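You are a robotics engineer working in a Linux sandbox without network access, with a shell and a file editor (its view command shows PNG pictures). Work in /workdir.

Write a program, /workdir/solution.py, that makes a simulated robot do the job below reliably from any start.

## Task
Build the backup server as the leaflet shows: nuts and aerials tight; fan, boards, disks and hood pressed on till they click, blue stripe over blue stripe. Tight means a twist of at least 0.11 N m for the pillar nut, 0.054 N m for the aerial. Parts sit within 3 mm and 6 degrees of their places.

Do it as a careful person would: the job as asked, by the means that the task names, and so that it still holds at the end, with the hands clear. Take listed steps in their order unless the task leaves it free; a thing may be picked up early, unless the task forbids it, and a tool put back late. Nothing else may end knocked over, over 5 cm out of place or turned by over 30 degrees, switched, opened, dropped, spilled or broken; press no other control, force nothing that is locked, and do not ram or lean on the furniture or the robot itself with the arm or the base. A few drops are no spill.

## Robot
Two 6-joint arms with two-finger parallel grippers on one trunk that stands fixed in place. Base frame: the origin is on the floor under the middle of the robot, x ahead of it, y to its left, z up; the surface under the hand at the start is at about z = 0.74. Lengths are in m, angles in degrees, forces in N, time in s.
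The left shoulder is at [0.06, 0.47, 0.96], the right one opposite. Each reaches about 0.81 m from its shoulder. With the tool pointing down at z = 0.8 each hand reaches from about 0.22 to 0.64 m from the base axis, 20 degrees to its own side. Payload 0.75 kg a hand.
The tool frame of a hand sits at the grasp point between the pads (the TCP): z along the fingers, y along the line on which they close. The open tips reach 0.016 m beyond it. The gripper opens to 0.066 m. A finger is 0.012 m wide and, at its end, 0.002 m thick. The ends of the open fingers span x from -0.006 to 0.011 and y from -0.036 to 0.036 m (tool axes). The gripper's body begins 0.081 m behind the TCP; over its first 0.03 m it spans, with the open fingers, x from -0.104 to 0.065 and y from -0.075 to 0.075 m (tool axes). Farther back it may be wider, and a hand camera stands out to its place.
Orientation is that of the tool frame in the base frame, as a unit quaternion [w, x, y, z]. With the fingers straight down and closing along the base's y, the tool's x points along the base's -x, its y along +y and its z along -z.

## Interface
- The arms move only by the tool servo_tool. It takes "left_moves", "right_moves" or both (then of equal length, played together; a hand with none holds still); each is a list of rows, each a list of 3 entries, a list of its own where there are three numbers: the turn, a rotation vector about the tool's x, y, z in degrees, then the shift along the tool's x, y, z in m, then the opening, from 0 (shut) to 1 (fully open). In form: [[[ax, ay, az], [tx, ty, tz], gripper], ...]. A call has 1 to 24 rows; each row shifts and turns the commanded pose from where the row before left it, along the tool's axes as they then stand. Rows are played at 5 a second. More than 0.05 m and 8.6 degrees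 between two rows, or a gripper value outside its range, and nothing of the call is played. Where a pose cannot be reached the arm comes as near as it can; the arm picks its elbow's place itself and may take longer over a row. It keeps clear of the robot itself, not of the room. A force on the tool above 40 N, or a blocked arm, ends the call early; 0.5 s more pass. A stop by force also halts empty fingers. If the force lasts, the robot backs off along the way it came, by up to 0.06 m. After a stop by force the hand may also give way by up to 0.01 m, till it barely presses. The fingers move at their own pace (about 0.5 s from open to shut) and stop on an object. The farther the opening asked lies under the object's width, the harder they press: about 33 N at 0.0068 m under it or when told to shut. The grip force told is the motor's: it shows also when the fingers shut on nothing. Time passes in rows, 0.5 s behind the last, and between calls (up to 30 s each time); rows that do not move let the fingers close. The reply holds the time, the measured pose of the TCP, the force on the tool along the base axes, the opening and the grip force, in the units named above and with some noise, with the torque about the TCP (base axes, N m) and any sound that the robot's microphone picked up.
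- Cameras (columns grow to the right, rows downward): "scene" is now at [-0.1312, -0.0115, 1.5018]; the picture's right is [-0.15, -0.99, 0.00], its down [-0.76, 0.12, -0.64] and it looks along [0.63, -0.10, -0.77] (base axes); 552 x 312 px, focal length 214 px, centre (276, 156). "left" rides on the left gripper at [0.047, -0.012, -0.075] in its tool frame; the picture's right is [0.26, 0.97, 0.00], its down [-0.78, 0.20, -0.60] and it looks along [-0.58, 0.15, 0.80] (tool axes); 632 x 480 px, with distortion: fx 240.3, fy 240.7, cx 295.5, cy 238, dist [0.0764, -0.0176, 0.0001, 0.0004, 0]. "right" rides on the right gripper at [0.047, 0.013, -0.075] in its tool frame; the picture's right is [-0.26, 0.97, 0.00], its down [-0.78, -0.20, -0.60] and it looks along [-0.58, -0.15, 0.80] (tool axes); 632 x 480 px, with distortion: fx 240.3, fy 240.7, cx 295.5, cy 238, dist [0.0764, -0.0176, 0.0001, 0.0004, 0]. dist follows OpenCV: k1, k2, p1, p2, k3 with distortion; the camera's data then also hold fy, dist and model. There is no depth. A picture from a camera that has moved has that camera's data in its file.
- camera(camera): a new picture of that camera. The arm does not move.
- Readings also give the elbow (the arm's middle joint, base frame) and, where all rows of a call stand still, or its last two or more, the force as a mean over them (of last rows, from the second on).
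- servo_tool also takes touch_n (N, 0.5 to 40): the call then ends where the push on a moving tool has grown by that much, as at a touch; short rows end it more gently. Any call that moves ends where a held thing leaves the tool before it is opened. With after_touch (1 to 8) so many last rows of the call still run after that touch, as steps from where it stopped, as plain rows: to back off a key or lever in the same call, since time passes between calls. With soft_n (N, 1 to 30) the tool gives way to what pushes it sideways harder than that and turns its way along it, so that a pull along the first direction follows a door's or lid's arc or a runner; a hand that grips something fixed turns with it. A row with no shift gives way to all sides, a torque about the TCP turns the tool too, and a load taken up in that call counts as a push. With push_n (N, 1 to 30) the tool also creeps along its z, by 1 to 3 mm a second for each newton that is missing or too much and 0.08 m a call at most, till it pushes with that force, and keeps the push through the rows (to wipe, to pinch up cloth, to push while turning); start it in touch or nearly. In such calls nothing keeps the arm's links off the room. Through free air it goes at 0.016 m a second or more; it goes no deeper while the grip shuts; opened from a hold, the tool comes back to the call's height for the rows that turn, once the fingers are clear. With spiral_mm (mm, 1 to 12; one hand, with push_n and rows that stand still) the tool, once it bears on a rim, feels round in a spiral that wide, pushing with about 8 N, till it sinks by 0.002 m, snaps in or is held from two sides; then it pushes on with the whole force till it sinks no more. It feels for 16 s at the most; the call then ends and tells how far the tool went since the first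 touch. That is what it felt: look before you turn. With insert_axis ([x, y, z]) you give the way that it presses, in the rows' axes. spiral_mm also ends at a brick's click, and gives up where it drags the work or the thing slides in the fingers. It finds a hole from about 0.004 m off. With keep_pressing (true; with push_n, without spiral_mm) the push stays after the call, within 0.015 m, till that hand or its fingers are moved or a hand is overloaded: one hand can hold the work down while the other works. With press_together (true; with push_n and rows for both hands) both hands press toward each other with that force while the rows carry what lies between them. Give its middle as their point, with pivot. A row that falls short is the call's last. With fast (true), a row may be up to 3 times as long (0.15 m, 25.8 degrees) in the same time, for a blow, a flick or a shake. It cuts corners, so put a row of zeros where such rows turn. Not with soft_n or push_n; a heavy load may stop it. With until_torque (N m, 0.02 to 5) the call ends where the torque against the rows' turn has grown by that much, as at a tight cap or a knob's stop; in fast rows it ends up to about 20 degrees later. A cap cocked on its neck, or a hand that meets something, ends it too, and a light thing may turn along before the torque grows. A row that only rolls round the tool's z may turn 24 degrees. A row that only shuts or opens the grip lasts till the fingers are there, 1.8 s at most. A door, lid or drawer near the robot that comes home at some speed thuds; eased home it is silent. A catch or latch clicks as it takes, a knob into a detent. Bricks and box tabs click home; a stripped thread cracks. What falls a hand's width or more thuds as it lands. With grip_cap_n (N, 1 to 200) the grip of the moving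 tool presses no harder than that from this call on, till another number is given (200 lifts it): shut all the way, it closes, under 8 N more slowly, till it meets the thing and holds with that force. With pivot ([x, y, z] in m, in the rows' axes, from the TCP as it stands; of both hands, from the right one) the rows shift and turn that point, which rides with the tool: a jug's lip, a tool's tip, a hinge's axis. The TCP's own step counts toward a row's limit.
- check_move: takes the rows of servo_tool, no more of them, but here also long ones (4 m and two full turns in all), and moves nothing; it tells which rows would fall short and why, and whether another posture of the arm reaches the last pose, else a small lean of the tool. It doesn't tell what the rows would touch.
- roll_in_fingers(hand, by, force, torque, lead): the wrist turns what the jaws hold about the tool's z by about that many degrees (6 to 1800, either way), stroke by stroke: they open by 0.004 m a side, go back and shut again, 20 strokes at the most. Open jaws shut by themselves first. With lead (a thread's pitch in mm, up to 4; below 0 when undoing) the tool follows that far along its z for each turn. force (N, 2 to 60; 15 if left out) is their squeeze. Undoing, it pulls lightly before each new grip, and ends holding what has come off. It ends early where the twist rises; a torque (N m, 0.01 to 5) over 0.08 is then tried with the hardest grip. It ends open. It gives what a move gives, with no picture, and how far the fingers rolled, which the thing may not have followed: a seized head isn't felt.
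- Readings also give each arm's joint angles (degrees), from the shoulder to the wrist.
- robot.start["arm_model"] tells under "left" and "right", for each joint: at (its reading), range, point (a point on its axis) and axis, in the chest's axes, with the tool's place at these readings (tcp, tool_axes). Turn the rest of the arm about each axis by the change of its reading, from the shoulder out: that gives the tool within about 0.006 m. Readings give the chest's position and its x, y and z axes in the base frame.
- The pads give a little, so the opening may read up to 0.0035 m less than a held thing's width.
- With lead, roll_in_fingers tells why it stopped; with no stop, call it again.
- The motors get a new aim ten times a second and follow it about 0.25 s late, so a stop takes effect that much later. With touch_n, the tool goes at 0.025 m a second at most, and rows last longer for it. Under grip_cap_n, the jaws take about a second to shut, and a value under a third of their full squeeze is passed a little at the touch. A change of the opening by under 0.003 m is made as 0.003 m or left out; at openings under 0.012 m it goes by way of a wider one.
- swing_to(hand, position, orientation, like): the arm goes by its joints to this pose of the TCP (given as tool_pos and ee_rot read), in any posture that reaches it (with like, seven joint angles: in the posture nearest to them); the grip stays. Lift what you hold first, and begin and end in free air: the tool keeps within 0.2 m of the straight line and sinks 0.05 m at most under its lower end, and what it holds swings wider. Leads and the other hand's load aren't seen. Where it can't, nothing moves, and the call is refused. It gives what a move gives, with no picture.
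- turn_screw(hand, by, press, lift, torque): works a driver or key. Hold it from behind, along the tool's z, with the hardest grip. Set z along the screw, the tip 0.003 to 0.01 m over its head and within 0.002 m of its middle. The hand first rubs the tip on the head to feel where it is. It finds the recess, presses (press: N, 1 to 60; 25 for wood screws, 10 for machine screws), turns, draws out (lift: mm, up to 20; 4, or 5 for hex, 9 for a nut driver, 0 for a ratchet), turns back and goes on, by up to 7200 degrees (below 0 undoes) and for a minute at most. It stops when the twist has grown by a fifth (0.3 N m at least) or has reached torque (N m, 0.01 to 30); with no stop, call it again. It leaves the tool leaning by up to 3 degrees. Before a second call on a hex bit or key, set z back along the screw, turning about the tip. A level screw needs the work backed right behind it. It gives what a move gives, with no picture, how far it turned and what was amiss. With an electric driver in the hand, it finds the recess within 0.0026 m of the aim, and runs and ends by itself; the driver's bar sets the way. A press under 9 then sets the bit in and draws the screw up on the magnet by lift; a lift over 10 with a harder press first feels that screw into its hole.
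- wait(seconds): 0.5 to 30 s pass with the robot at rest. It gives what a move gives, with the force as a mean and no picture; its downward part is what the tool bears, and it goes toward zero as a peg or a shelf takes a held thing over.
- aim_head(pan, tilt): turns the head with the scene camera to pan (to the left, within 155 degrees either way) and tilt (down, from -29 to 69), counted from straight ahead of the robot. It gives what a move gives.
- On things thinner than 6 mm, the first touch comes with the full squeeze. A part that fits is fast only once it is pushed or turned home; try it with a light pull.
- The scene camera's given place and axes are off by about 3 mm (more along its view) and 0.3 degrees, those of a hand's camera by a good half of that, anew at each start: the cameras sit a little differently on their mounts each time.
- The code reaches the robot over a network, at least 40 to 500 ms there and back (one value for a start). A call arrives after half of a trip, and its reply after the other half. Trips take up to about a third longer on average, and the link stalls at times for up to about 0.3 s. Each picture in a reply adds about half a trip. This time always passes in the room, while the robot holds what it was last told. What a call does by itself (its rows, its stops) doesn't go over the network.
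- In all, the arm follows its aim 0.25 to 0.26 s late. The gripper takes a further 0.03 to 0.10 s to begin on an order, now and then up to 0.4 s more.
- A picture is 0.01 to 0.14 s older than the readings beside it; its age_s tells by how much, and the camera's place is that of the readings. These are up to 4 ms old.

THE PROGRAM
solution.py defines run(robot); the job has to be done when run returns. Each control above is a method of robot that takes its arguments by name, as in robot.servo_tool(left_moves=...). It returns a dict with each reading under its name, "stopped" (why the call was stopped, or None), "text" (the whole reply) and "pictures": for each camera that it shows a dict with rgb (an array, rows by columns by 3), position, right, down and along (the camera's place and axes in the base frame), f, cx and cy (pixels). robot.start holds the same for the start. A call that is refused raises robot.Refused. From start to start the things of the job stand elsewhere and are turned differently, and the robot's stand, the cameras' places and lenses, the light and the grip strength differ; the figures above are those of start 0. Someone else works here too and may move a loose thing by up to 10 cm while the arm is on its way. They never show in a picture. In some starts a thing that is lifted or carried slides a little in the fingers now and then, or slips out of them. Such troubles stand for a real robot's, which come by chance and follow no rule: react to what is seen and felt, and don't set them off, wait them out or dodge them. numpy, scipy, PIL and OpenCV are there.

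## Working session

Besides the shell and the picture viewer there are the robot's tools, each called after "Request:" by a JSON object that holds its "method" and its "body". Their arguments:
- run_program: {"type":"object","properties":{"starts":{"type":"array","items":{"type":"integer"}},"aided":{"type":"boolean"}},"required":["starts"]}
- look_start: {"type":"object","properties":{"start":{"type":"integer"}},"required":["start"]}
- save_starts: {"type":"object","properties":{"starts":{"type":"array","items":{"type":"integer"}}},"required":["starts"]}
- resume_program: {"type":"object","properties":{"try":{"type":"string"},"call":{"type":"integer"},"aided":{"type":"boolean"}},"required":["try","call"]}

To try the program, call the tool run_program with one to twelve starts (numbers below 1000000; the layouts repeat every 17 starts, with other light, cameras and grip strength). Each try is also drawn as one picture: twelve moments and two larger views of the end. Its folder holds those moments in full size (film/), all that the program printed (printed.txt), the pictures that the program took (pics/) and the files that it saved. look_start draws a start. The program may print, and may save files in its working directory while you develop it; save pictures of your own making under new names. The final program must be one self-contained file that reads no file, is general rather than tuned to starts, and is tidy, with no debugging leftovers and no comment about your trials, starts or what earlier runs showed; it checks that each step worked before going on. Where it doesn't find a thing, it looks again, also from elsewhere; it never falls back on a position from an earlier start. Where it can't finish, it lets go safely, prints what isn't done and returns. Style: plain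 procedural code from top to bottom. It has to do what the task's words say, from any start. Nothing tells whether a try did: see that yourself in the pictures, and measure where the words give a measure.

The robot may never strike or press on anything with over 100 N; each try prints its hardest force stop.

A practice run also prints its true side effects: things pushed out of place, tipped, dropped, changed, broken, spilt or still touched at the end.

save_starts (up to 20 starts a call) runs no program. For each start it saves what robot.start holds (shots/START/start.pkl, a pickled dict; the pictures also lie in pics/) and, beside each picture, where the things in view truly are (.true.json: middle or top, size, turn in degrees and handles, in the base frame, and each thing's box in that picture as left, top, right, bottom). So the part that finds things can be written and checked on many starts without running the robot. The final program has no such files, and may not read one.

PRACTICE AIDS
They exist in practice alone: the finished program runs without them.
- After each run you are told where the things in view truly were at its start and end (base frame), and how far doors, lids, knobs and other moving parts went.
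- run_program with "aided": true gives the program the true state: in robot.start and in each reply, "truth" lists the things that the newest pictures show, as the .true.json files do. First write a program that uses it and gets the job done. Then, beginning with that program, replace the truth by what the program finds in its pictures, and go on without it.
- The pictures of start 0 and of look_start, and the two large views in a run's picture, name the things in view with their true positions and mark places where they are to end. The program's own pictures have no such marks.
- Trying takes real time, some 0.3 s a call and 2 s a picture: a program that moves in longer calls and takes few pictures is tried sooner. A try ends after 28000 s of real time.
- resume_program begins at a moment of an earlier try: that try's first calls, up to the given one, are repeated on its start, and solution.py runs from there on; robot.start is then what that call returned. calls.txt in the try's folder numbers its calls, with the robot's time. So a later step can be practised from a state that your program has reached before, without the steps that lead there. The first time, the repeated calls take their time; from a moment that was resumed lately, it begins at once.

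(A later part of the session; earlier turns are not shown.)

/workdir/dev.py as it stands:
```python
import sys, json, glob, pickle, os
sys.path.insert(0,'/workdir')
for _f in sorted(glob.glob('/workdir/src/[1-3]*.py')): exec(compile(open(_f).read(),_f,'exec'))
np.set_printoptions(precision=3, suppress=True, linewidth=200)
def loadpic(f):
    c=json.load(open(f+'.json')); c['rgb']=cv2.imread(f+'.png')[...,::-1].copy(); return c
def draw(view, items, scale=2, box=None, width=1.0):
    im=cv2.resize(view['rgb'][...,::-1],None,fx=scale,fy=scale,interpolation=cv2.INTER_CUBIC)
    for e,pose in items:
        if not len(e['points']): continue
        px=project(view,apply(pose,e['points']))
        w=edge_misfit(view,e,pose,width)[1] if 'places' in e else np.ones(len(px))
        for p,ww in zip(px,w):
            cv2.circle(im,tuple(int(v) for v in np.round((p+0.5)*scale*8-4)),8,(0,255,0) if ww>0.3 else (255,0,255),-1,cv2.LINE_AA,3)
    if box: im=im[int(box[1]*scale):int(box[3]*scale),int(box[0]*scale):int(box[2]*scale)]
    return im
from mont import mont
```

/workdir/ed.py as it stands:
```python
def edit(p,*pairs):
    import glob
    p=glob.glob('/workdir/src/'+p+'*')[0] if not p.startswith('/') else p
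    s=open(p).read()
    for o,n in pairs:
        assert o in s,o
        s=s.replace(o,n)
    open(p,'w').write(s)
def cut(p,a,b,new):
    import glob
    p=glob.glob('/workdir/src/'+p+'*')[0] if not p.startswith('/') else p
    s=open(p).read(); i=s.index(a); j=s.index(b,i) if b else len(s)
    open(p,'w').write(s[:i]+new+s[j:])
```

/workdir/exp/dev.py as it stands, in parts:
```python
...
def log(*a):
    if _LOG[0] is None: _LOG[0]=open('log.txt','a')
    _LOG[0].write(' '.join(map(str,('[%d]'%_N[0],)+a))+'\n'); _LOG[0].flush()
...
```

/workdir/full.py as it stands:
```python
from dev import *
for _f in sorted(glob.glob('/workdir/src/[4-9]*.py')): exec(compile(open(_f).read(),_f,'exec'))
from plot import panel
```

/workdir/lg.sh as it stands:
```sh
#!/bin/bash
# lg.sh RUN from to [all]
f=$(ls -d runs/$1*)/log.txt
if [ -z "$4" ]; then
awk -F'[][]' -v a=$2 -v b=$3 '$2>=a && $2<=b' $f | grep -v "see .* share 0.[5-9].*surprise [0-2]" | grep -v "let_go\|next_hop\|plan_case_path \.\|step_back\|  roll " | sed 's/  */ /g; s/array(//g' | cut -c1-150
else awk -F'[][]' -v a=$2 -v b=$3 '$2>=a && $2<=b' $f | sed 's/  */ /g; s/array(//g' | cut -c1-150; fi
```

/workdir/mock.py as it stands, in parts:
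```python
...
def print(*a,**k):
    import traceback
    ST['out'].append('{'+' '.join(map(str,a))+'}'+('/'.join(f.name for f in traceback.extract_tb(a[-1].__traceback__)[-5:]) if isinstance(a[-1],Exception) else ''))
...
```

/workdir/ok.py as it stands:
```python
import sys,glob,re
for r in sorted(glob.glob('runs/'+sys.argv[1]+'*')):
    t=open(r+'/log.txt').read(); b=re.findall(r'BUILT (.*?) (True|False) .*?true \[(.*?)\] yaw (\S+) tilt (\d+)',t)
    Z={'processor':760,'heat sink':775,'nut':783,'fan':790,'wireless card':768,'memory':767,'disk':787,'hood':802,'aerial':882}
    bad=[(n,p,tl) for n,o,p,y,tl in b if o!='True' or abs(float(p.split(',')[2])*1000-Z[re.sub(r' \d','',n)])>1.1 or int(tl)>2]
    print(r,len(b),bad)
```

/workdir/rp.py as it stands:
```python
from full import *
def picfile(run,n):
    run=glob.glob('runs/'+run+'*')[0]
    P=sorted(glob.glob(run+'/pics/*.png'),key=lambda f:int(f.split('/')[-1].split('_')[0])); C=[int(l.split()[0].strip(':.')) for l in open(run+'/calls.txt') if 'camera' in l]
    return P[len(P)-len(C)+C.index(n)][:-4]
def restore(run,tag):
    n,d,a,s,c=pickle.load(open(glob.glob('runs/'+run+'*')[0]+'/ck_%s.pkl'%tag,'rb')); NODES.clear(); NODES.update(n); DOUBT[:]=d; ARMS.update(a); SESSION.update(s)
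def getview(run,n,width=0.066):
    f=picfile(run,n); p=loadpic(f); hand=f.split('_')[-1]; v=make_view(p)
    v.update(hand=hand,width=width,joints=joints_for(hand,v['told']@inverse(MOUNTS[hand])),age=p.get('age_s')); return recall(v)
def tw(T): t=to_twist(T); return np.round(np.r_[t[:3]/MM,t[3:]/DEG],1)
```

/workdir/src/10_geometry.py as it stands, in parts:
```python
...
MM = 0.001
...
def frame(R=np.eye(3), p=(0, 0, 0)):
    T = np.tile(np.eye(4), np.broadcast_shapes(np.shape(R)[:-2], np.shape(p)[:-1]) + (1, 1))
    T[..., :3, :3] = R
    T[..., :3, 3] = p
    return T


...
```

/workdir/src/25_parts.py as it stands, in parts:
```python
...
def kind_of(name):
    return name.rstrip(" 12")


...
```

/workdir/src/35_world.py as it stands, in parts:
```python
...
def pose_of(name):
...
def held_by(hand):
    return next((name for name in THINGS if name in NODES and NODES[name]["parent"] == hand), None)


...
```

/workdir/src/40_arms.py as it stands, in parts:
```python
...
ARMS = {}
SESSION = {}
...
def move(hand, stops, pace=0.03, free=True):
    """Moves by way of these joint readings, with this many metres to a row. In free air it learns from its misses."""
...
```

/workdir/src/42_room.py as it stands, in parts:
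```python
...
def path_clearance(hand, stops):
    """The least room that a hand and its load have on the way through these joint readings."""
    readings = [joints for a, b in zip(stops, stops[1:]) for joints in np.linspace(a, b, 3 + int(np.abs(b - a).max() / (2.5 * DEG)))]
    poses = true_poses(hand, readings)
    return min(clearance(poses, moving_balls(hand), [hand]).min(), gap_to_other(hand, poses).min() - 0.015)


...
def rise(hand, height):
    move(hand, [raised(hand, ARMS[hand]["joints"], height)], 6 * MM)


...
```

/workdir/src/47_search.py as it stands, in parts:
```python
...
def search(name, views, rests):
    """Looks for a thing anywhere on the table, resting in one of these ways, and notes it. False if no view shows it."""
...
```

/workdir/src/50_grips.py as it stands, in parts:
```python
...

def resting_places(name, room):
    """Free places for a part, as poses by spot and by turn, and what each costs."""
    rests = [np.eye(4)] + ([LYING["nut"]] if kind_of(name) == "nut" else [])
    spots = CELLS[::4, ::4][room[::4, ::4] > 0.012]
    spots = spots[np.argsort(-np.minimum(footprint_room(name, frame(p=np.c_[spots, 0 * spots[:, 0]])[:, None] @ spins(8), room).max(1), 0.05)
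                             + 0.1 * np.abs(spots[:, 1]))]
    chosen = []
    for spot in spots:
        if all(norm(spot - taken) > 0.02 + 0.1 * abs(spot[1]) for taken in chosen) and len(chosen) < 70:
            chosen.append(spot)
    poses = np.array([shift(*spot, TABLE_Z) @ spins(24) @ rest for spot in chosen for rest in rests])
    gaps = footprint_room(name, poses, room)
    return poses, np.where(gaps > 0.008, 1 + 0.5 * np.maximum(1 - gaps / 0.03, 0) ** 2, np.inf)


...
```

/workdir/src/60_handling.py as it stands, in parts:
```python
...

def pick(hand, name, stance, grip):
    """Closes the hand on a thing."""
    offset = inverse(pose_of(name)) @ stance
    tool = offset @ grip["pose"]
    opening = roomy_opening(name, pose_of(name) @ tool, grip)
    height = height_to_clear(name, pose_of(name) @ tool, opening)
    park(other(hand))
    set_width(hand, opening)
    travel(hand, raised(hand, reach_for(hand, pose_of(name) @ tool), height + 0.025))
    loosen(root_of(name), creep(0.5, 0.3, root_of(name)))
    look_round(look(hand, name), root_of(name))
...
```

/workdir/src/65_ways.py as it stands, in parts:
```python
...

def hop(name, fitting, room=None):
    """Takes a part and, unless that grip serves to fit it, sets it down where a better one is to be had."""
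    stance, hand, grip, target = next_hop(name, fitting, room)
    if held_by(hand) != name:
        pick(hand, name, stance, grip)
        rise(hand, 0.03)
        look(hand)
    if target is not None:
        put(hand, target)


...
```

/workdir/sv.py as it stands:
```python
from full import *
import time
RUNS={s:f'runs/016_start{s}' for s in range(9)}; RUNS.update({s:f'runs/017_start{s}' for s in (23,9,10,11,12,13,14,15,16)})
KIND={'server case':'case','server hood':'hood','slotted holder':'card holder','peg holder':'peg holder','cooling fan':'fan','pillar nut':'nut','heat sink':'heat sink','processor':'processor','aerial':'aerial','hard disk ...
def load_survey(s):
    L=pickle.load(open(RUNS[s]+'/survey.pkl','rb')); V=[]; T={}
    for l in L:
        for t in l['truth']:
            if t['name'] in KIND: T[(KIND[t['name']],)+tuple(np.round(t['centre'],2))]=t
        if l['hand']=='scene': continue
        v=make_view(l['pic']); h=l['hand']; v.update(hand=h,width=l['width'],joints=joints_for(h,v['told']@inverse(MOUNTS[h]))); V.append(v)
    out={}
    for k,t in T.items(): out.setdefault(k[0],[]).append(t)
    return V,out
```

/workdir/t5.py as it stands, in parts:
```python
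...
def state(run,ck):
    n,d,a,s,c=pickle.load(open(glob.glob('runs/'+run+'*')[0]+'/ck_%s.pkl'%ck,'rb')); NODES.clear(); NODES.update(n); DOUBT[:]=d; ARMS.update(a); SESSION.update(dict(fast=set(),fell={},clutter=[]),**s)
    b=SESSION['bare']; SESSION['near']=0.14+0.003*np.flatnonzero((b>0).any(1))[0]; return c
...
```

```bash
cd /workdir && python3 ok.py 076; cat allmock.out | cut -c1-200 | tail -22; ./lg.sh 076_start215 320 356; echo; ./lg.sh 076_start218 270 304
```

```text
runs/076_start214 13 []
runs/076_start215 3 []
runs/076_start216 13 []
runs/076_start217 13 []
runs/076_start218 3 []
runs/076_start219 13 []
runs/076_start220 13 []
runs/076_start221 13 []
runs/076_start222 13 []
runs/076_start223 13 []
runs/076_start224 13 []
runs/076_start229 13 []
23 heat:l0 v fan:l-8 v nut :r-67 v case:r8@45 ->0.36,0.02,-101 proc:l0 heat:l0 nut :r-82 v nut :l-52 v nut :l0 nut :l0 fan:l-8 wire:l0 memo:l0 memo:l0 disk:l0 disk:l8 hood:r8 aeri:r-30 aeri:l0 aeri:r-
0 heat:l0 v fan:l0 v nut :l-52 v case:l32@13 ->0.34,0.02,169 proc:r0 heat:l0 nut :l0 nut :r-97 v nut :l-38 v nut :r0 fan:l0 cards hood:r0 aeri:r0 aeri:r0 OK | calls 802 rows 4075 est 1457s cpu 164
1 heat:l0 v fan:l0 v case:r32@77 ->0.38,0.06,-112 proc:l-16 heat:l0 nut :r-52 v nut :l0 ROOM2.0 peg :r0 >0.9 nut :r-67 v nut :r-44 v nut :l0 fan:l0 cards hood:r16 aeri:r-40 aeri:l0 aeri:r0 OK | calls 
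2 heat:l0 v fan:l0 v nut :l-67 v case:l-16@0 ->0.44,0.11,84 proc:l0 heat:l0 nut :l-67 v nut :l0 nut :l0 fan:l0 wire:l16 memo:l0 memo:l0 disk:l0 disk:l8 hood:r-40 aeri:r-20 aeri:l0 aeri:r-50 aeri:l0 OK
3 heat:l0 v fan:r0 v nut :l-67 v case:l0@-79 ->0.53,0.06,23 case:l-24@45 ->0.35,0.09,93 proc:l-8 heat:l0 nut :l0 nut :r0 v nut :l-44 v nut :r0 fan:r-8 cards hood:r-24 aeri:r0 aeri:r-30 aeri:l0 OK | ca
4 heat:l0 v case:l0@45 ->0.42,0.15,81 proc:l0 heat:l0 nut :r-52 v nut :l0 nut :r-44 v nut :l0 fan:l0 cards hood:r-48 aeri:r-20 aeri:l0 aeri:r0 v aeri:l0 OK | calls 779 rows 4233 est 1470s cpu 107
5 fan:l0 v case:r32@45 ->0.58,-0.02,-69 case:r40@13 ->0.57,0.01,-23 case:l-16@-79 ->0.42,0.05,5 proc:r16 heat:l-8 nut :r-67 v nut :r0 nut :r-44 v nut :l0 fan:l0 wire:l0 memo:l0 memo:l0 disk:l-8 disk:l
7 heat:l0 v case:l16@-79 ->0.39,0.06,-4 proc:l-8 heat:l0 nut :r-44 v nut :r0 nut :r-82 v nut :r-44 v nut :l0 fan:l0 cards hood:r-40 aeri:r-30 aeri:l0 aeri:r-40 aeri:l0 OK | calls 785 rows 4039 est 143
8 fan:l0 v case:l0@-79 ->0.44,0.10,28 proc:l0 heat:l0 nut :l-97 v nut :l-44 v nut :l0 nut :l-52 v nut :l0 fan:l0 cards hood:r-40 aeri:l-20 aeri:l0 aeri:l-30 aeri:l0 OK | calls 772 rows 3985 est 1415s 
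9 heat:l0 v nut :l-38 v case:r24@45 ->0.39,0.05,-108 proc:l-8 heat:l0 nut :l0 nut :l-112 v nut :l-52 v nut :l0 fan:l0 cards hood:r16 aeri:r0 v aeri:l0 aeri:r0 OK | calls 788 rows 3994 est 1429s cpu 21
10 fan:l8 v case:l-24@45 ->0.36,-0.00,10 proc:r0 heat:l0 ROOMinf peg :r16 >1.3 nut :r-44 v nut :r0 nut :r-82 v nut :r-67 v nut :r0 fan:l0 wire:l-8 memo:l0 memo:l0 disk:l0 disk:l-8 hood:r0 aeri:r0 aeri
11 heat:l0 v fan:l0 v case:l32@13 ->0.34,0.04,163 proc:r-8 heat:l0 nut :l-52 v nut :l0 nut :l-52 v nut :l0 fan:l0 cards hood:r8 aeri:r0 aeri:r0 OK | calls 779 rows 3904 est 1404s cpu 132
12 fan:l0 v nut :l-38 v case:l0@45 ->0.45,0.14,45 proc:l0 heat:l0 nut :l-97 v nut :l-44 v nut :l0 nut :l0 fan:l0 cards hood:r-48 aeri:l-20 aeri:l0 aeri:l-30 aeri:l0 OK | calls 769 rows 3828 est 1381s 
13 heat:l0 v nut :l-38 v case:l8@13 ->0.45,0.10,26 proc:l0 heat:l0 nut :l0 nut :l-127 v nut :l-52 v nut :l0 fan:l0 cards hood:r-40 aeri:l-20 aeri:l0 aeri:r0 v aeri:l0 OK | calls 786 rows 4011 est 1431
14 fan:l0 v nut :r-52 v case:r16@45 ->0.38,0.03,-100 proc:r16 heat:l0 nut :l-67 v nut :l0 nut :l0 fan:l0 wire:l0 memo:l0 memo:l0 disk:l0 disk:l8 hood:r8 aeri:r-40 aeri:l0 aeri:r0 OK | calls 742 rows 3
15 heat:l0 v nut :l-44 v case:l16@-79 ->0.37,0.06,1 proc:r8 heat:l0 nut :r-52 v nut :r0 nut :l0 fan:l0 cards hood:r-24 aeri:r-20 aeri:l0 aeri:r-40 aeri:l0 OK | calls 765 rows 3956 est 1403s cpu 66
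16 heat:l0 v case:l0@13 ->0.44,0.06,18 proc:l0 heat:l0 nut :l-97 v nut :l-44 v nut :l0 nut :l-67 v nut :l0 fan:l0 wire:l-8 memo:l0 memo:l0 disk:l0 disk:l-8 hood:r-32 aeri:l-20 aeri:l0 aeri:l-30 aeri:l
[320] take_again left nut 1
[325] take_again done 5s ('F [ 0.1 -1.4 -1.1] T [ 0.04 0.14 -0.02] w 14.6 sq 33', [ 1. , -0.5, 40.7]), 'true [0.349, 0.098, 0.783] yaw -109.0 tilt 0 e
[340] BUILT nut 1 True calls 152 real 212 true [0.349, 0.098, 0.783] yaw -109.0 tilt 0 est-true [ 4. -3. 0.]
[340] CHECKPOINT done nut 1 call 340
[340] pick left nut 2 [226 207 745 -27 82] lean -67 w 15 at [ 0. 0. 28.]
[350] pick done 12s ('F [ 0.5 -0.5 0. ] T [ 0.03 0.07 -0.02] w 14.6 sq 33', [ 0.5, -0. , 0.2, -0. , 0. , 0. ]))
[352] held nut 2 [-0.3 -0. -0.6 0.1 0.3 -0.2] true [0.238, 0.202, 0.776] yaw -151.0 tilt 83 est-true [ 3. -2. 1.]
[352] put left [ 344 318 740 -150 0]
[353] <servo_tool> stopped in row 5 (left hand): the held thing left the tool; the commanded pose is now the measured one ['heard: thud, thud, thud', 
[354] lose nut 2
[354] PRINT Setback with the nut 2: the nut 2 is not where it was
[354] CHECKPOINT setback2 call 354

[272] take_again left nut 1
[277] take_again done 8s ('F [ 2. -2.1 0.2] T [0.14 0. 0.01] w 14.5 sq 33', [ 0.4, 0.1, 40.7]), 'true [0.338, 0.072, 0.783] yaw -131.0 tilt 0 est-true
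[291] BUILT nut 1 True calls 130 real 186 true [0.338, 0.072, 0.783] yaw -131.0 tilt 0 est-true [ 2. -1. 0.]
[291] CHECKPOINT done nut 1 call 291
[291] pick left nut 2 [283 106 740 90 0] lean 0 w 15 at [ 0. 0. 29.]
[300] pick done 7s ('F [-0.7 0. 0.1] T [0.07 0.01 0. ] w 14.5 sq 33', [-0.2, -0. , -0.8, -0. , -0. , -0. ]))
[301] <servo_tool> stopped in row 8 (left hand): the held thing left the tool; the commanded pose is now the measured one ['heard: thud', 'stopped in 
[302] lose nut 2
[302] PRINT Setback with the nut 2: the nut 2 is not where it was
[302] CHECKPOINT setback1 call 302
```

```bash
cd /workdir && cat drops.py; python3 drops.py | cut -c1-200
```

```text
import re,glob,collections
picks=collections.Counter(); 
for f in sorted(glob.glob('runs/*/log.txt')):
    cur=None;k=0;last=None
    for l in open(f):
        m=re.match(r'\[(\d+)\] pick (\w+) ([a-z ]+?)( \d)? \[(.*?)\]',l)
        if m: cur=m.group(3); where=m.group(5); n0=m.group(1)
        if re.search(r'pick done',l): picks[cur]+=1; k+=1; nd=int(re.match(r'\[(\d+)',l).group(1))
        if 'left the tool' in l and cur:
            n=int(re.match(r'\[(\d+)',l).group(1)); print(f[5:-8],cur,'pick no',k,'call',n,'+%d'%(n-nd),re.search(r'row \d+',l).group(0),where)
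print(picks,sum(picks.values()))
042_start0 nut pick no 16 call 711 +89 row 4 271 272 740 180   0
042_start2 case pick no 4 call 111 +11 row 8 602  52 740   0   0
042_start3 heat sink pick no 8 call 247 +3 row 4 320 403 740 180   0
043_start2 case pick no 5 call 178 +7 row 5 562  53 740  -1   0
043_start5 case pick no 3 call 80 +3 row 4 574 -16 740 -62   0
045_start1 heat sink pick no 6 call 196 +3 row 4 332 365 740   0   0
045_start5 case pick no 3 call 78 +3 row 8 574 -23 740 -66   0
048_start57 processor pick no 5 call 115 +1 row 5 224 -20 761 -94   0
050_start63 nut pick no 9 call 294 +1 row 6  271  111  740 -120    0
050_start63 aerial pick no 23 call 845 +17 row 9  316 -144  755  -55    0
054_start79 nut pick no 8 call 291 +3 row 6 226 209 744 -27  81
054_start80 disk pick no 14 call 536 +1 row 8 504 368 753 -78   0
057_start77 hood pick no 17 call 684 +3 row 6  473 -176  740  175    0
057_start87 processor pick no 5 call 144 +3 row 8 358 -26 761 -88   0
057_start88 hood pick no 18 call 764 +1 row 6  545 -183  740   -4    0
057_start89 nut pick no 6 call 170 +3 row 5 299  -5 740  90   0
058_start107 case pick no 3 call 95 +3 row 8 572 -22 740 -66   0
058_start108 nut pick no 3 call 93 +1 row 8 305  25 744 -98  81
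058_start90 case pick no 3 call 100 +5 row 8 571 -20 740 -65   0
058_start90 processor pick no 5 call 179 +3 row 6  419 -109  761  -96    0
058_start96 hood pick no 16 call 620 +3 row 4  482 -187  740   -1    0
060_start132 nut pick no 2 call 63 +1 row 8 437  46 744 175  82
060_start132 hood pick no 18 call 721 +1 row 8  520 -131  740    6    0
060_start134 hood pick no 15 call 836 +3 row 4  550 -192  740    5    0
060_start142 processor pick no 5 call 144 +3 row 18 224 -20 761 -94   0
063_start145 memory pick no 14 call 1168 +598 row 19 336 240 754 -97   0
063_start146 nut pick no 6 call 162 +3 row 5  205 -226  744  114   80
063_start147 nut pick no 9 call 345 +1 row 6 226 209 744 -28  80
063_start148 hood pick no 16 call 653 +1 row 6 473 -68 740   7   0
063_start153 processor pick no 6 call 177 +4 row 7 441 -79 740  45   0
064_start153 processor pick no 1 call 244 +1 row 3 363   4 760 -30  15
065_start141 nut pick no 1 call 388 +1 row 8 388   3 775   3 114
067_start157 heat sink pick no 5 call 132 +1 row 8 319 390 740   0   0
067_start157 heat sink pick no 6 call 173 +1 row 8  315  390  740 -179    0
068_start169 nut pick no 9 call 317 +1 row 5  260   99  740 -135    0
068_start171 heat sink pick no 1 call 51 +8 row 6 392  10 740  85   0
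068_start171 disk pick no 16 call 683 +23 row 9 581 249 753 -95   0
068_start174 hood pick no 15 call 645 +1 row 8  541 -124  740    0    0
068_start175 case pick no 3 call 101 +5 row 9 571 -20 740 -65   0
068_start177 heat sink pick no 1 call 44 +4 row 16  339   58  740 -141    0
068_start177 nut pick no 7 call 360 +1 row 8  413 -335  744  138   82
071_start178 nut pick no 5 call 243 +1 row 6 387 -70 747 -71  81
071_start183 heat sink pick no 1 call 42 +3 row 4  342  151  740 -159    0
072_start190 nut pick no 6 call 176 +3 row 5  383 -172  744  -89   82
072_start192 case pick no 3 call 94 +5 row 7 573 -21 740 -66   0
072_start195 nut pick no 10 call 506 +68 row 5 297  93 740 120   0
072_start196 hood pick no 16 call 631 +3 row 8  472 -179  740  175    0
072_start201 heat sink pick no 6 call 176 +3 row 4 393 306 740  92   0
073_start206 heat sink pick no 6 call 165 +1 row 8 358 246 740   0   0
073_start207 nut pick no 9 call 351 +1 row 3  386 -171  745 -156   82
073_start207 nut pick no 10 call 403 +4 row 19  389 -170  745 -166   84
073_start208 processor pick no 4 call 111 +3 row 18 297  19 740   0   0
073_start208 hood pick no 17 call 742 +3 row 5  542 -123  740    0    0
073_start211 nut pick no 8 call 329 +3 row 4  410 -337  744   85   81
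073_start213 nut pick no 2 call 66 +3 row 5 361  24 744  97  82
076_start214 processor pick no 3 call 90 +3 row 14 234 -73 761 -81   0
076_start215 nut pick no 9 call 353 +3 row 5 226 207 745 -27  82
076_start218 nut pick no 8 call 301 +1 row 8 283 106 740  90   0
076_start219 nut pick no 2 call 68 +4 row 24 333   7 744  70  81
076_start221 hood pick no 18 call 696 +1 row 6  461 -217  740   -2    0
076_start222 heat sink pick no 6 call 181 +1 row 8 321 269 740   0   0
Counter({'nut': 673, 'aerial': 442, 'case': 338, 'heat sink': 285, 'disk': 279, 'memory': 264, 'fan': 248, 'processor': 216, 'hood': 147, 'wireless card': 134, 'peg holder': 7}) 3033
```

```bash
cd /workdir && sed -n 56,130p src/42_room.py; for r in 054_start79 063_start147 063_start146 068_start169 050_start63 057_start89; do echo $r; grep -h "find_small done\|nowhere" runs/$r/log.txt | head -2 | cut -c1-200; done
```

```text
def clearance(poses, balls, but=(), table=True, enough=0.03):
    """For each pose, the least gap between these balls and the room, leaving out some things and what rides on them."""
    points = np.einsum("...ij,bj->...bi", poses[..., :3, :3], balls[:, :3]) + poses[..., None, :3, 3]
    x, z = points[..., 0], points[..., 2]
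    gaps = np.minimum(np.maximum(x - DECK_FRONT, z - DECK_TOP), 0.8 * (SESSION.get("far", 1) - x) + 0.55 * (z - TABLE_Z))
    gaps = np.minimum(gaps, z - TABLE_Z) if table else gaps
    things = [name for name in THINGS if name in NODES and not any(rides_on(name, one) for one in but)]
    for shape, pose in [(shape_of(name), pose_of(name)) for name in things] + SESSION["clutter"]:
        gaps = np.minimum(gaps, shape_gaps(shape, apply(inverse(pose), points), enough + balls[:, 3]))
    return np.minimum((gaps - balls[:, 3]).min(-1), enough)


def moving_balls(hand):
    """The hand as it is now, with what it holds."""
    held = held_by(hand)
    return np.vstack([hand_balls(ARMS[hand]["width"])] + ([moved_balls(NODES[held]["pose"], balls_of(held))] if held else []))


def true_poses(hand, readings):
    return np.array([tool_pose(hand, joints + NODES[hand]["offsets"]) for joints in readings]) @ NODES[hand]["pose"]


def raised(hand, joints, height):
    """The posture in which the hand is this much higher, drawn back toward its shoulder as far as its reach demands."""
    pose = tool_pose(hand, joints)
    back = unit((SHOULDERS[hand] - pose[:3, 3]) * (1, 1, 0))
    options = joints_for(hand, frame(p=height * Z + np.outer(np.arange(0, 0.15, 0.005), back)) @ pose)
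    options[:, 5] = joints[5] + wrap(options[:, 5] - joints[5])
    return np.clip(options[np.minimum(joint_room(options), 0).argmax()], JOINT_LOW, JOINT_HIGH)


def gap_to_other(hand, poses):
    """For each of these poses of a hand, how far it is from the other hand."""
    own, far = (np.vstack([hand_balls(ARMS[one]["width"])[:-len(BODY_BALLS):7], BODY_BALLS]) for one in (hand, other(hand)))
    tools = inverse(pose_of(other(hand))) @ poses
    return np.array([(cdist(apply(tool, own[:, :3]), far[:, :3]) - own[:, 3:] - far[:, 3]).min() for tool in tools])


def path_clearance(hand, stops):
    """The least room that a hand and its load have on the way through these joint readings."""
    readings = [joints for a, b in zip(stops, stops[1:]) for joints in np.linspace(a, b, 3 + int(np.abs(b - a).max() / (2.5 * DEG)))]
    poses = true_poses(hand, readings)
    return min(clearance(poses, moving_balls(hand), [hand]).min(), gap_to_other(hand, poses).min() - 0.015)


def travel(hand, goal):
    """Up, across and down to these joint readings, clear of all that is known; a load is carried no higher than needed."""
    start, balls = ARMS[hand]["joints"], moving_balls(hand)
    ends = true_poses(hand, [start, goal])
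    lows = [(apply(pose, balls[:, :3])[:, 2] - balls[:, 3]).min() - TABLE_Z for pose in ends]
    legs = [[start, goal]] if norm(ends[0, :3, 3] - ends[1, :3, 3]) < 0.06 and np.abs(goal - start).max() < 0.5 else []
    legs += [[raised(hand, end, height - low) if low < height - 0.01 else end for end, low in zip((start, goal), lows)]
             for height in ((0.035, 0.06, 0.09) if held_by(hand) else ()) + (0.13, 0.17, 0.21, 0.25, 0)]
    at_ends = min(path_clearance(hand, [end, end]) for end in (start, goal))
    wanted = min(at_ends - 0.2 * abs(at_ends) - 1 * MM, 0.02)
    rooms = np.minimum([path_clearance(hand, [start] + leg + [goal]) for leg in legs], wanted)
    if rooms.max() < min(wanted, 0):
        raise OutOfReach("there is no free way for the " + hand + " hand")
    best = np.argmax((rooms >= min(wanted, 0)) + rooms + 0.2 * np.minimum([path_clearance(hand, leg) for leg in legs], 0.015))
    move(hand, [stop for stop in legs[best] if stop is not start and stop is not goal] + [goal])
    aim_anew(hand, ARMS[hand]["aim"])


def rise(hand, height):
    move(hand, [raised(hand, ARMS[hand]["joints"], height)], 6 * MM)


def park(hand):
    goal = joints_for(hand, frame(DOWN, (0.28, SHOULDERS[hand][1], 1.04)))
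    if np.abs(goal - ARMS[hand]["joints"]).max() > 8 * DEG:
        travel(hand, goal)
054_start79
[320]    find_small done 1s False
[347]    find_small done 2s False
063_start147
[375]    find_small done 1s (None, array([227., 210., 744.]), np.float64(0.16), 'true [0.24, 0.206, 0.747] yaw 83.0 tilt 82 est-true [ 3. -2. -0.]')
063_start146
[193]    find_small done 1s (None, array([ 182., -279.,  738.]), np.float64(0.2), 'true [0.54, -0.119, 0.747] yaw 69.0 tilt 82 est-true [-352. -145.   -6.]')
068_start169
[364]    find_small done 26s (None, array([263.,  98., 740.]), np.float64(1.0), 'true [0.262, 0.096, 0.757] yaw 91.0 tilt 0 est-true [1. 2. 0.]')
050_start63
[314]    find_small done 1s (None, array([284., 101., 744.]), np.float64(0.14), 'true [0.274, 0.108, 0.747] yaw 61.0 tilt 81 est-true [-4.  2. -0.]')
[865]    find_small done 4s False
057_start89
[199]    find_small done 3s False
[226]    find_small done 2s (None, array([295.,  -7., 740.]), np.float64(1.0), 'true [0.291, -0.007, 0.757] yaw -117.0 tilt 0 est-true [ 4.  0. -0.]')
```

```bash
cd /workdir && cat > t25.py <<'E'
__name__='x'; exec(open('t5.py').read())
import re
for f in sorted(glob.glob('runs/0[5-7]*/log.txt')):
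    run=f[5:-8]; L=open(f).read().split('\n'); cur=None; k=0
    for i,l in enumerate(L):
        m=re.match(r'\[(\d+)\] pick (\w+) ([a-z ]+?)( \d)? \[(.*?)\]',l)
        if m: cur=m.group(3)+(m.group(4) or ''); where=m.group(5)
        if 'left the tool' in l and cur and cur.startswith('nut'):
            ck=[x for x in L[i:i+6] if 'CHECKPOINT' in x]
            if not ck: continue
            try: state(run,ck[0].split()[2])
            except Exception as e: continue
            hand=re.search(r'\((\w+) hand',l).group(1)
            fs=[x for x in L[i:] if 'find_small done' in x or 'nowhere' in x][:1]
            t=re.search(r'true \[(.*?)\]',fs[0]) if fs else None
            print(run,cur,where,'| hand at',np.round(pose_of(hand)[:3,3]/MM),'near %.3f'%SESSION['near'],'->',t.group(1) if t else (fs[0][-60:] if fs else ''))
E
python3 t25.py
```

```text
050_start63 nut 2  271  111  740 -120    0 | hand at [271. 110. 808.] near 0.215 -> 0.274, 0.108, 0.747
054_start79 nut 2 226 209 744 -27  81 | hand at [259. 202. 852.] near 0.221 -> [320]    find_small done 1s False
057_start89 nut 1 299  -5 740  90   0 | hand at [299.  -6. 841.] near 0.269 -> [199]    find_small done 3s False
058_start108 nut 2 305  25 744 -98  81 | hand at [300. -11. 790.] near 0.176 -> 0.309, 0.011, 0.747
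060_start132 nut 1 437  46 744 175  82 | hand at [402.  51. 790.] near 0.269 -> 0.41, 0.045, 0.747
063_start146 nut 1  205 -226  744  114   80 | hand at [ 225. -196.  887.] near 0.179 -> 0.54, -0.119, 0.747
063_start147 nut 2 226 209 744 -28  80 | hand at [258. 191. 785.] near 0.218 -> 0.24, 0.206, 0.747
065_start141 nut 1 388   3 775   3 114 | hand at [359.  -1. 801.] near 0.317 -> 0.367, 0.014, 0.766
068_start169 nut 2  260   99  740 -135    0 | hand at [260. 101. 805.] near 0.218 -> 0.262, 0.096, 0.757
068_start177 nut 2  413 -335  744  138   82 | hand at [ 395. -319.  791.] near 0.275 -> 0.395, -0.33, 0.747
071_start178 nut 1 387 -70 747 -71  81 | hand at [374. -76. 787.] near 0.266 -> 0.401, -0.085, 0.747
072_start190 nut 1  383 -172  744  -89   82 | hand at [ 383. -195.  854.] near 0.266 -> 0.388, -0.153, 0.747
072_start195 nut 2 297  93 740 120   0 | hand at [375. 139. 821.] near 0.266 -> 0.417, 0.062, 0.783
073_start207 nut 2  386 -171  745 -156   82 | hand at [ 381. -197.  772.] near 0.266 -> 0.384, -0.189, 0.747
073_start207 nut 2  389 -170  745 -166   84 | hand at [ 378. -126.  812.] near 0.266 -> [469]    find_small done 45s False
073_start211 nut 2  410 -337  744   85   81 | hand at [ 391. -315.  864.] near 0.272 -> 0.353, 0.004, 0.783
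073_start213 nut 1 361  24 744  97  82 | hand at [352.  58. 822.] near 0.218 -> 0.355, 0.047, 0.747
076_start215 nut 2 226 207 745 -27  82 | hand at [260. 196. 852.] near 0.221 -> [418]    find_small done 52s False
076_start218 nut 2 283 106 740  90   0 | hand at [283. 106. 810.] near 0.266 -> [363]    find_small done 64s False
076_start219 nut 2 333   7 744  70  81 | hand at [321. -44. 813.] near 0.266 -> 0.32, -0.051, 0.757
```

```bash
cd /workdir && cat > e1.py <<'E'
from ed import *
edit('42',('''def raised(hand, joints, height):
    """The posture in which the hand is this much higher, drawn back toward its shoulder as far as its reach demands."""''',
'''def raised(hand, joints, height, ahead=0.0):
    """The posture in which the hand is this much higher and ahead, drawn back toward its shoulder as far as its reach demands."""'''),
 ('frame(p=height * Z + np.outer(','frame(p=height * Z + ahead * X + np.outer('))
edit('50',('''    return poses, np.where(gaps > 0.008, 1 + 0.5 * np.maximum(1 - gaps / 0.03, 0) ** 2, np.inf)
''','''    tolls = 1 + 0.5 * np.maximum(1 - gaps / 0.03, 0) ** 2 + 9 * np.maximum(too_near_edge(name, poses), 0)
    return poses, np.where(gaps > 0.008, tolls, np.inf)
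'''),
('''def resting_places(name, room):''','''def too_near_edge(name, poses):
    """How much farther from the table's edge a part should be kept. A nut rolls if it falls."""
    return SESSION["near"] + (0.1 if kind_of(name) == "nut" else 0.06) - poses[..., 0, 3]


def resting_places(name, room):'''))
edit('65',('''def hop(name, fitting, room=None):''','''def lift_off(hand):
    """Lifts the held part. A nut is also taken in from the table's edge, as far as there is room."""
    name, start = held_by(hand), ARMS[hand]["joints"]
    for way in np.arange(too_near_edge(name, pose_of(name)), 0.02, -0.01) if kind_of(name) == "nut" else ():
        stops = [raised(hand, start, 0.015), raised(hand, start, 0.022, way)]
        if path_clearance(hand, stops) > 0.011:
            move(hand, stops, 8 * MM)
            return
    rise(hand, 0.03)


def hop(name, fitting, room=None):'''),
('''        pick(hand, name, stance, grip)
        rise(hand, 0.03)
''','''        pick(hand, name, stance, grip)
        lift_off(hand)
'''))
E
PYTHONPATH=. python3 e1.py; ./lg.sh 076_start215 120 140 all | head -30; echo; ./lg.sh 076_start214 88 176 | head -60
```

```text
[120] pick done 16s ('F [ 2.9 -5.8 -1.4] T [ 0.07 -0.02 0. ] w 36.4 sq 33', [-1.9, 0. , 3. , -0. , -0.5, -0. ]))
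[122] see processor True share 0.77 n 182 surprise 3.8 [ 1.3 -0.1 2.7 -0. 0. -0. ]
[122] held processor [-0.2 0.1 0.7 -0. -0.5 0. ] true [0.301, -0.077, 0.796] yaw -87.0 tilt 0 est-true [ 3. -2. -1.]
[122] line_up left [-33 0 17 0 0] 0.006500000000000001 False
[125] see processor True share 0.78 n 127 surprise 0.5 [-0. 0. 0.1 0. -0. -0.1]
[125] see case True share 0.66 n 711 surprise 1.0 [ 0.5 0.2 0.4 -0.1 0.2 0.2]
[125] held processor [-0.3 0.1 0.6 0. -0.4 0.1] true [0.393, 0.076, 0.797] yaw -112.0 tilt 1 est-true [ 4. -2. -1.]
[127] see processor True share 0.74 n 144 surprise 0.4 [ 0. 0. 0.1 -0. -0.1 -0. ]
[127] see case True share 0.63 n 653 surprise 1.4 [-0.3 -0.2 0.3 0. 0. -0. ]
[127] held processor [-0.2 0.1 0.5 -0. -0.4 0.1] true [0.393, 0.075, 0.77] yaw -112.0 tilt 1 est-true [ 4. -1. -1.]
[130] line_up done 8s [-0.2 0.1 0.5 -0. -0.4 0.1]
[131] push to 0.0 2N -> [0.8 1.6 2.2] [ 0.3 -0.2 0.2] F [-3.1 2.8 6. ] T [-0.05 -0.16 0.01] w 36.4 sq 33
[132] push to 0.0 5N -> [1. 3. 2.1] [ 0.3 -0. -0. ] F [-1.6 3.7 8.3] T [-0.07 -0.15 0.08] w 36.4 sq 33
[132] let_go left case
[134] let_go done 1s F [ 1.6 -2.2 -0.8] T [ 0. -0.07 0.07] w 48.2 sq 0
[136] see case True share 0.63 n 775 surprise 0.7 [ 0.2 0.1 -0. 0. 0. 0. ]
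[136] see processor True share 0.69 n 167 surprise 3.1 [-0.2 3.7 -0.8 2.5 2.1 -1.8]
[136] PRINT Setback with the processor: the processor is off its seat
[136] CHECKPOINT setback1 call 136
[136] step_back
[136] plan_case_path . -0.8
[136] plan_case_path done 7s 
[136] next_hop processor . .
[136] next_hop done 0s 
[136] pick left processor [ 400 72 756 -113 3] lean 0 w 38 at [0. 0. 2.]

[89] held processor [-0. 0.1 -1.1 0.4 0.1 -0.1] true [0.233, -0.075, 0.794] yaw -80.0 tilt 2 est-true [ 1. -1. -1.]
[89] line_up right [-33 0 17 0 0] 0.006500000000000001 False
[90] <servo_tool> stopped in row 14 (right hand): the held thing left the tool; the commanded pose is now the measured one ['stopped in row 14 (right 
[91] lose processor
[91] PRINT Setback with the processor: the processor is not where it was
[91] CHECKPOINT setback1 call 91
[122] find_small processor .
[122] close_views processor [268. -32. 762.]
[143] EXAMINED processor True 16s evidence 0.62 tilt 20 true [0.268, -0.031, 0.764] yaw 0.0 tilt 21 est-true [-1. -2. 0.]
[143] find_small done 60s (None, [268., -33., 762.]), np.float64(0.94), 'true [0.268, -0.031, 0.764] yaw 0.0 tilt 21 est-true [-1. -2. 0.]')
[143] plan_case_path done 49s 
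[143] draw_case .
[143] pick left case [359 -4 740 11 0] lean -8 w 16 at [45. 0. 22.]
[149] see processor True share 0.47 n 117 surprise 2.2 [ 0.6 0.5 -0.5 -0.1 0.6 -0.2]
[153] pick done 18s ('F [-2.2 3.1 3.6] T [-0.29 -0.06 -0.06] w 16.0 sq 33', [ 0.8, -0. , -1.2, -0. , 0. , 0. ]))
[155] see case True share 0.49 n 815 surprise 0.3 [ 0.3 -0.3 -0.3 -0.7 -0.4 -0. ]
[155] see case False share 0.48 n 820 surprise 0.1 [ 0. -0. 0. 0. -0. -0.]
[155] carrying [372. -4.6 740.3 11.1 -0.1 0. ] [ 0.7 -0. -1.1 0.4 0.7 0.1] load 5.0 F [-7.5 7.8 -5.6] T [-0.1 -0.22 -0.02] w 16.0 sq 34 true [0.372, -
[157] see case True share 0.49 n 825 surprise 0.0 [ 0. -0. -0.1 -0. -0.1 0. ]
[157] see case False share 0.49 n 823 surprise 0.0 [-0. -0. -0. -0. 0. 0.]
[157] carrying [375.2 -1.3 740.9 11.5 -0.1 0. ] [ 0.7 -0. -1.1 0.5 0.7 0. ] load 5.0 F [ 2.2 -3.2 -10.1] T [-0.01 -0.35 0.08] w 16.0 sq 33 true [0.375
[162] draw_case done 32s ([-0.9, -4.2, -0. , 0. , -0. , -0.5]), 'true [0.375, 0.001, 0.757] yaw 11.0 tilt 0 est-true [ 0. -1. 0.]')
[162] pick left processor [268 -33 761 0 19] lean 16 w 38 at [0. 0. 2.]
[168] see processor True share 0.40 n 189 surprise 2.4 [ 1.9 -0.5 -0.9 -0.1 0.3 -0.3]
[170] see processor True share 0.35 n 173 surprise 1.6 [-0.2 -0.1 0.1 -0.1 0.4 -0.2]
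[173] lose processor
[173] MISSED processor wanted 38.0 F [-2.7 5.6 1. ] T [-0.04 -0.03 0.07] w 0.0 sq 25
[173] PRINT Setback with the processor: the processor is not where it was
[173] CHECKPOINT setback2 call 173
```

```bash
cd /workdir && cat mock.py | head -80; export OMP_NUM_THREADS=1 OPENBLAS_NUM_THREADS=1; (python3 mock.py 11 > /tmp/a.txt 2>&1 & python3 mock.py 14 > /tmp/b.txt 2>&1; wait; cat /tmp/a.txt /tmp/b.txt)
```

```text
exec(open('/workdir/dev.py').read())
for _f in sorted(glob.glob('/workdir/src/[4-9]*.py')): exec(compile(open(_f).read(),_f,'exec'))
import time, copy
exec(open('t_plan.py').read().split("def picture")[1].split("def simulate")[0].join(["def picture",""]))
GRIP0={k:[g['cost'] for g in v] for k,v in GRIPS.items()}
ST={}
def lead(h,j,w): return np.zeros(6)
def yielding(h,j,w): ST['force']=-w[2]; return np.zeros(6)
def hold_still(h): pass
def aim_anew(h,a): ST['calls']+=1
def ctx():
    import inspect
    return '/'.join(f.function for f in inspect.stack()[2:7][::-1] if f.function not in('send','move','glide','g'))
def play(hand,rows,aim):
    ST['calls']+=(len(rows)+23)//24; ST['rows']+=len(rows); a=ARMS[hand]; T=tool_pose(hand,a['aim']); P=[]
    for r in rows: T=T@from_twist(np.r_[r[1],np.array(r[0])*DEG]); P.append(T)
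    Q=joints_for(hand,np.array(P)); Q[:,5]=np.clip(Q[:,5],-3.2,3.2); room=joint_room(Q).min()
    if room<-3*DEG: ST['warn'].append('limit %.0f j%d %s %s'%(room/DEG,np.minimum(Q-JOINT_LOW,JOINT_HIGH-Q).min(0).argmin()+1,ST['name'],ctx()))
    if a['opening']>0: a['width']=a['opening']*FULL_WIDTH
    c=ctx(); free=any(w in c for w in('travel','park'))
    gap=clearance(true_poses(hand,Q),moving_balls(hand) if free else hand_balls(a['width']),[hand]+([ST.get('pick')] if a['opening']==0 and not held_by(hand) else []))
    if gap.min()<-1.5*MM and not(free and gap[0]<0): ST['warn'].append('gap %.1f %s %s'%(gap.min()/MM,ST['name'],c))
    a['aim']=aim; a['joints']=aim.copy(); stand_at(hand,a['joints'])
    if ST.pop('force',0)>13: SESSION['heard']='snap'
def close_on(h,n,g): ST['pick']=n; ARMS[h]['width']=g['width']-1.2*MM; set_width(h,0); ST['grips']+=1
def look(h,*n): ST['calls']+=1; ST['looks']+=1; return {}
def look_round(*a): pass
def notice(*a,**k): return None
def twist_on(h): return 0.06*np.sign(ARMS[h]['joints'][5]+2.6) if ST['grips']<8 else 0.25*np.sign(ARMS[h]['joints'][5]+2.6)*(ARMS[h]['opening']==0)
def first_survey(): pass
def wake_arms(r): pass
def print(*a,**k):
    import traceback
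    ST['out'].append('{'+' '.join(map(str,a))+'}'+('/'.join(f.name for f in traceback.extract_tb(a[-1].__traceback__)[-5:]) if isinstance(a[-1],Exception) else ''))
_pick,_put,_slide,_fit,_enter=pick,put,draw_case,fit,enter
def pick(h,n,s,g):
    ST['out'].append('%s:%s%d%s'%(n[:4],h[0],g['lean'],'@%d'%(g['pads'][0,3]*1000) if n=='case' else '')); _pick(h,n,s,g)
def put(h,T): ST['ex'].append((held_by(h),T,(255,0,255))); ST['out'].append('v'); _put(h,T)
def draw_case(p):
    r=_slide(p); T=pose_of('case'); ST['ex'].append(('case',T,(0,160,0))); ST['out'].append('->%.2f,%.2f,%d'%(*T[:2,3],heading(T)/DEG)); return r
_mr=make_room
def make_room(n): ST['out'].append('ROOM%.1f'%picking_costs(n)[1].min()); _mr(n); ST['out'].append('>%.1f'%picking_costs(n)[1].min())
def fit(n): ST['name']=n; _fit(n)
def enter(h,s,*a):
    ST['grips']=0
    if WATCH:
        line_up(h,s,(ENTRIES[kind_of(held_by(h))]+3)*MM,True)
        if kind_of(held_by(h)) in EDGE_ON: square_up(h)
    r=_enter(h,s,*a)
    return r
_pd=push_down
def push_down(h,seat,height,force,*a):
    n=held_by(h)
    if kind_of(n) in RODS:
        aside=norm((inverse(SEATS[n][1])@seat)[:2,3]); height=max(height,(6.9 if aside>1.5*MM else 3.9)*MM)
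    return _pd(h,seat,height,force,*a)
def feel_for_stud(h,seat,lap): hover(h,seat,0.011); return seat
_side=side_view
def side_view(h):
    r=_side(h)
    if r is None: ST['out'].append('NOWATCH')
    return r
WATCH=os.environ.get('WATCH')
class R: Refused=KeyboardInterrupt
def loadw(s):
    n,d,S=pickle.load(open(f'/tmp/world{s}.pkl','rb')); NODES.clear(); NODES.update(n); DOUBT[:]=d; SESSION.update(S,robot=R,heard='',astray=set(),dim=set(),fast=set(),fell={},origins={},misses=[],clutter=[])
    for k,v in GRIPS.items():
        for g,c in zip(v,GRIP0[k]): g['cost']=c
    for h in HANDS:
        q=joints_for(h,frame(DOWN,(0.28,SHOULDERS[h][1],1.04))); ARMS[h]=dict(opening=1.0,load=0.0,slack=np.zeros((2,6)),drift=np.zeros(6),joints=q,aim=q,width=0.066); stand_at(h,q)
def simulate(s):
    loadw(s); base=pickle.dumps(NODES); ST.update(calls=0,rows=0,looks=0,warn=[],out=[],ex=[],name='',grips=0); t0=time.time()
    run(R)
    sys.stdout.write('%d %s | calls %d rows %d est %.0fs cpu %.0f\n'%(s,' '.join(ST['out']).replace('wire:l0 memo:l0 memo:l0 disk:l0 disk:l0','cards').replace('{The server is built.}','OK'),ST['calls'],ST['rows'],ST['calls']*0.8+ST['rows']*0.2,time.time()-t0))
    for w in list(dict.fromkeys(ST['warn']))[:6]: sys.stdout.write('      '+w+'\n')
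    sys.stdout.flush(); NODES.clear(); NODES.update(pickle.loads(base)); return picture(ST['ex'],str(s))
if __name__=='__main__':
    for s in map(int,sys.argv[1:]): cv2.imwrite(f'/tmp/plan{s}.png',simulate(s))
11 {Setback with the processor: 'near'}clear_way/hop/next_hop/resting_places/too_near_edge {Setback with the processor: 'near'}clear_way/hop/next_hop/resting_places/too_near_edge {Setback with the processor: 'near'}clear_way/hop/next_hop/resting_places/too_near_edge {Setback with the processor: 'near'}clear_way/hop/next_hop/resting_places/too_near_edge {Setback with the processor: 'near'}clear_way/hop/next_hop/resting_places/too_near_edge {Setback with the processor: 'near'}clear_way/hop/next_hop/resting_places/too_near_edge {Setback with the processor: 'near'}clear_way/hop/next_hop/resting_places/too_near_edge {Setback with the processor: 'near'}clear_way/hop/next_hop/resting_places/too_near_edge {Setback with the processor: 'near'}clear_way/hop/next_hop/resting_places/too_near_edge {Setback with the processor: 'near'}clear_way/hop/next_hop/resting_places/too_near_edge {Not done: processor, heat sink, nut 1, nut 2, fan, wireless card, memory 1, memory 2, disk 1, disk 2, hood, aerial 1, aerial 2} | calls 0 rows 0 est 0s cpu 56
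14 {Setback with the processor: 'near'}clear_way/hop/next_hop/resting_places/too_near_edge {Setback with the processor: 'near'}clear_way/hop/next_hop/resting_places/too_near_edge {Setback with the processor: 'near'}clear_way/hop/next_hop/resting_places/too_near_edge {Setback with the processor: 'near'}clear_way/hop/next_hop/resting_places/too_near_edge {Setback with the processor: 'near'}clear_way/hop/next_hop/resting_places/too_near_edge {Setback with the processor: 'near'}clear_way/hop/next_hop/resting_places/too_near_edge {Setback with the processor: 'near'}clear_way/hop/next_hop/resting_places/too_near_edge {Setback with the processor: 'near'}clear_way/hop/next_hop/resting_places/too_near_edge {Setback with the processor: 'near'}clear_way/hop/next_hop/resting_places/too_near_edge {Setback with the processor: 'near'}clear_way/hop/next_hop/resting_places/too_near_edge {Not done: processor, heat sink, nut 1, nut 2, fan, wireless card, memory 1, memory 2, disk 1, disk 2, hood, aerial 1, aerial 2} | calls 0 rows 0 est 0s cpu 61
```

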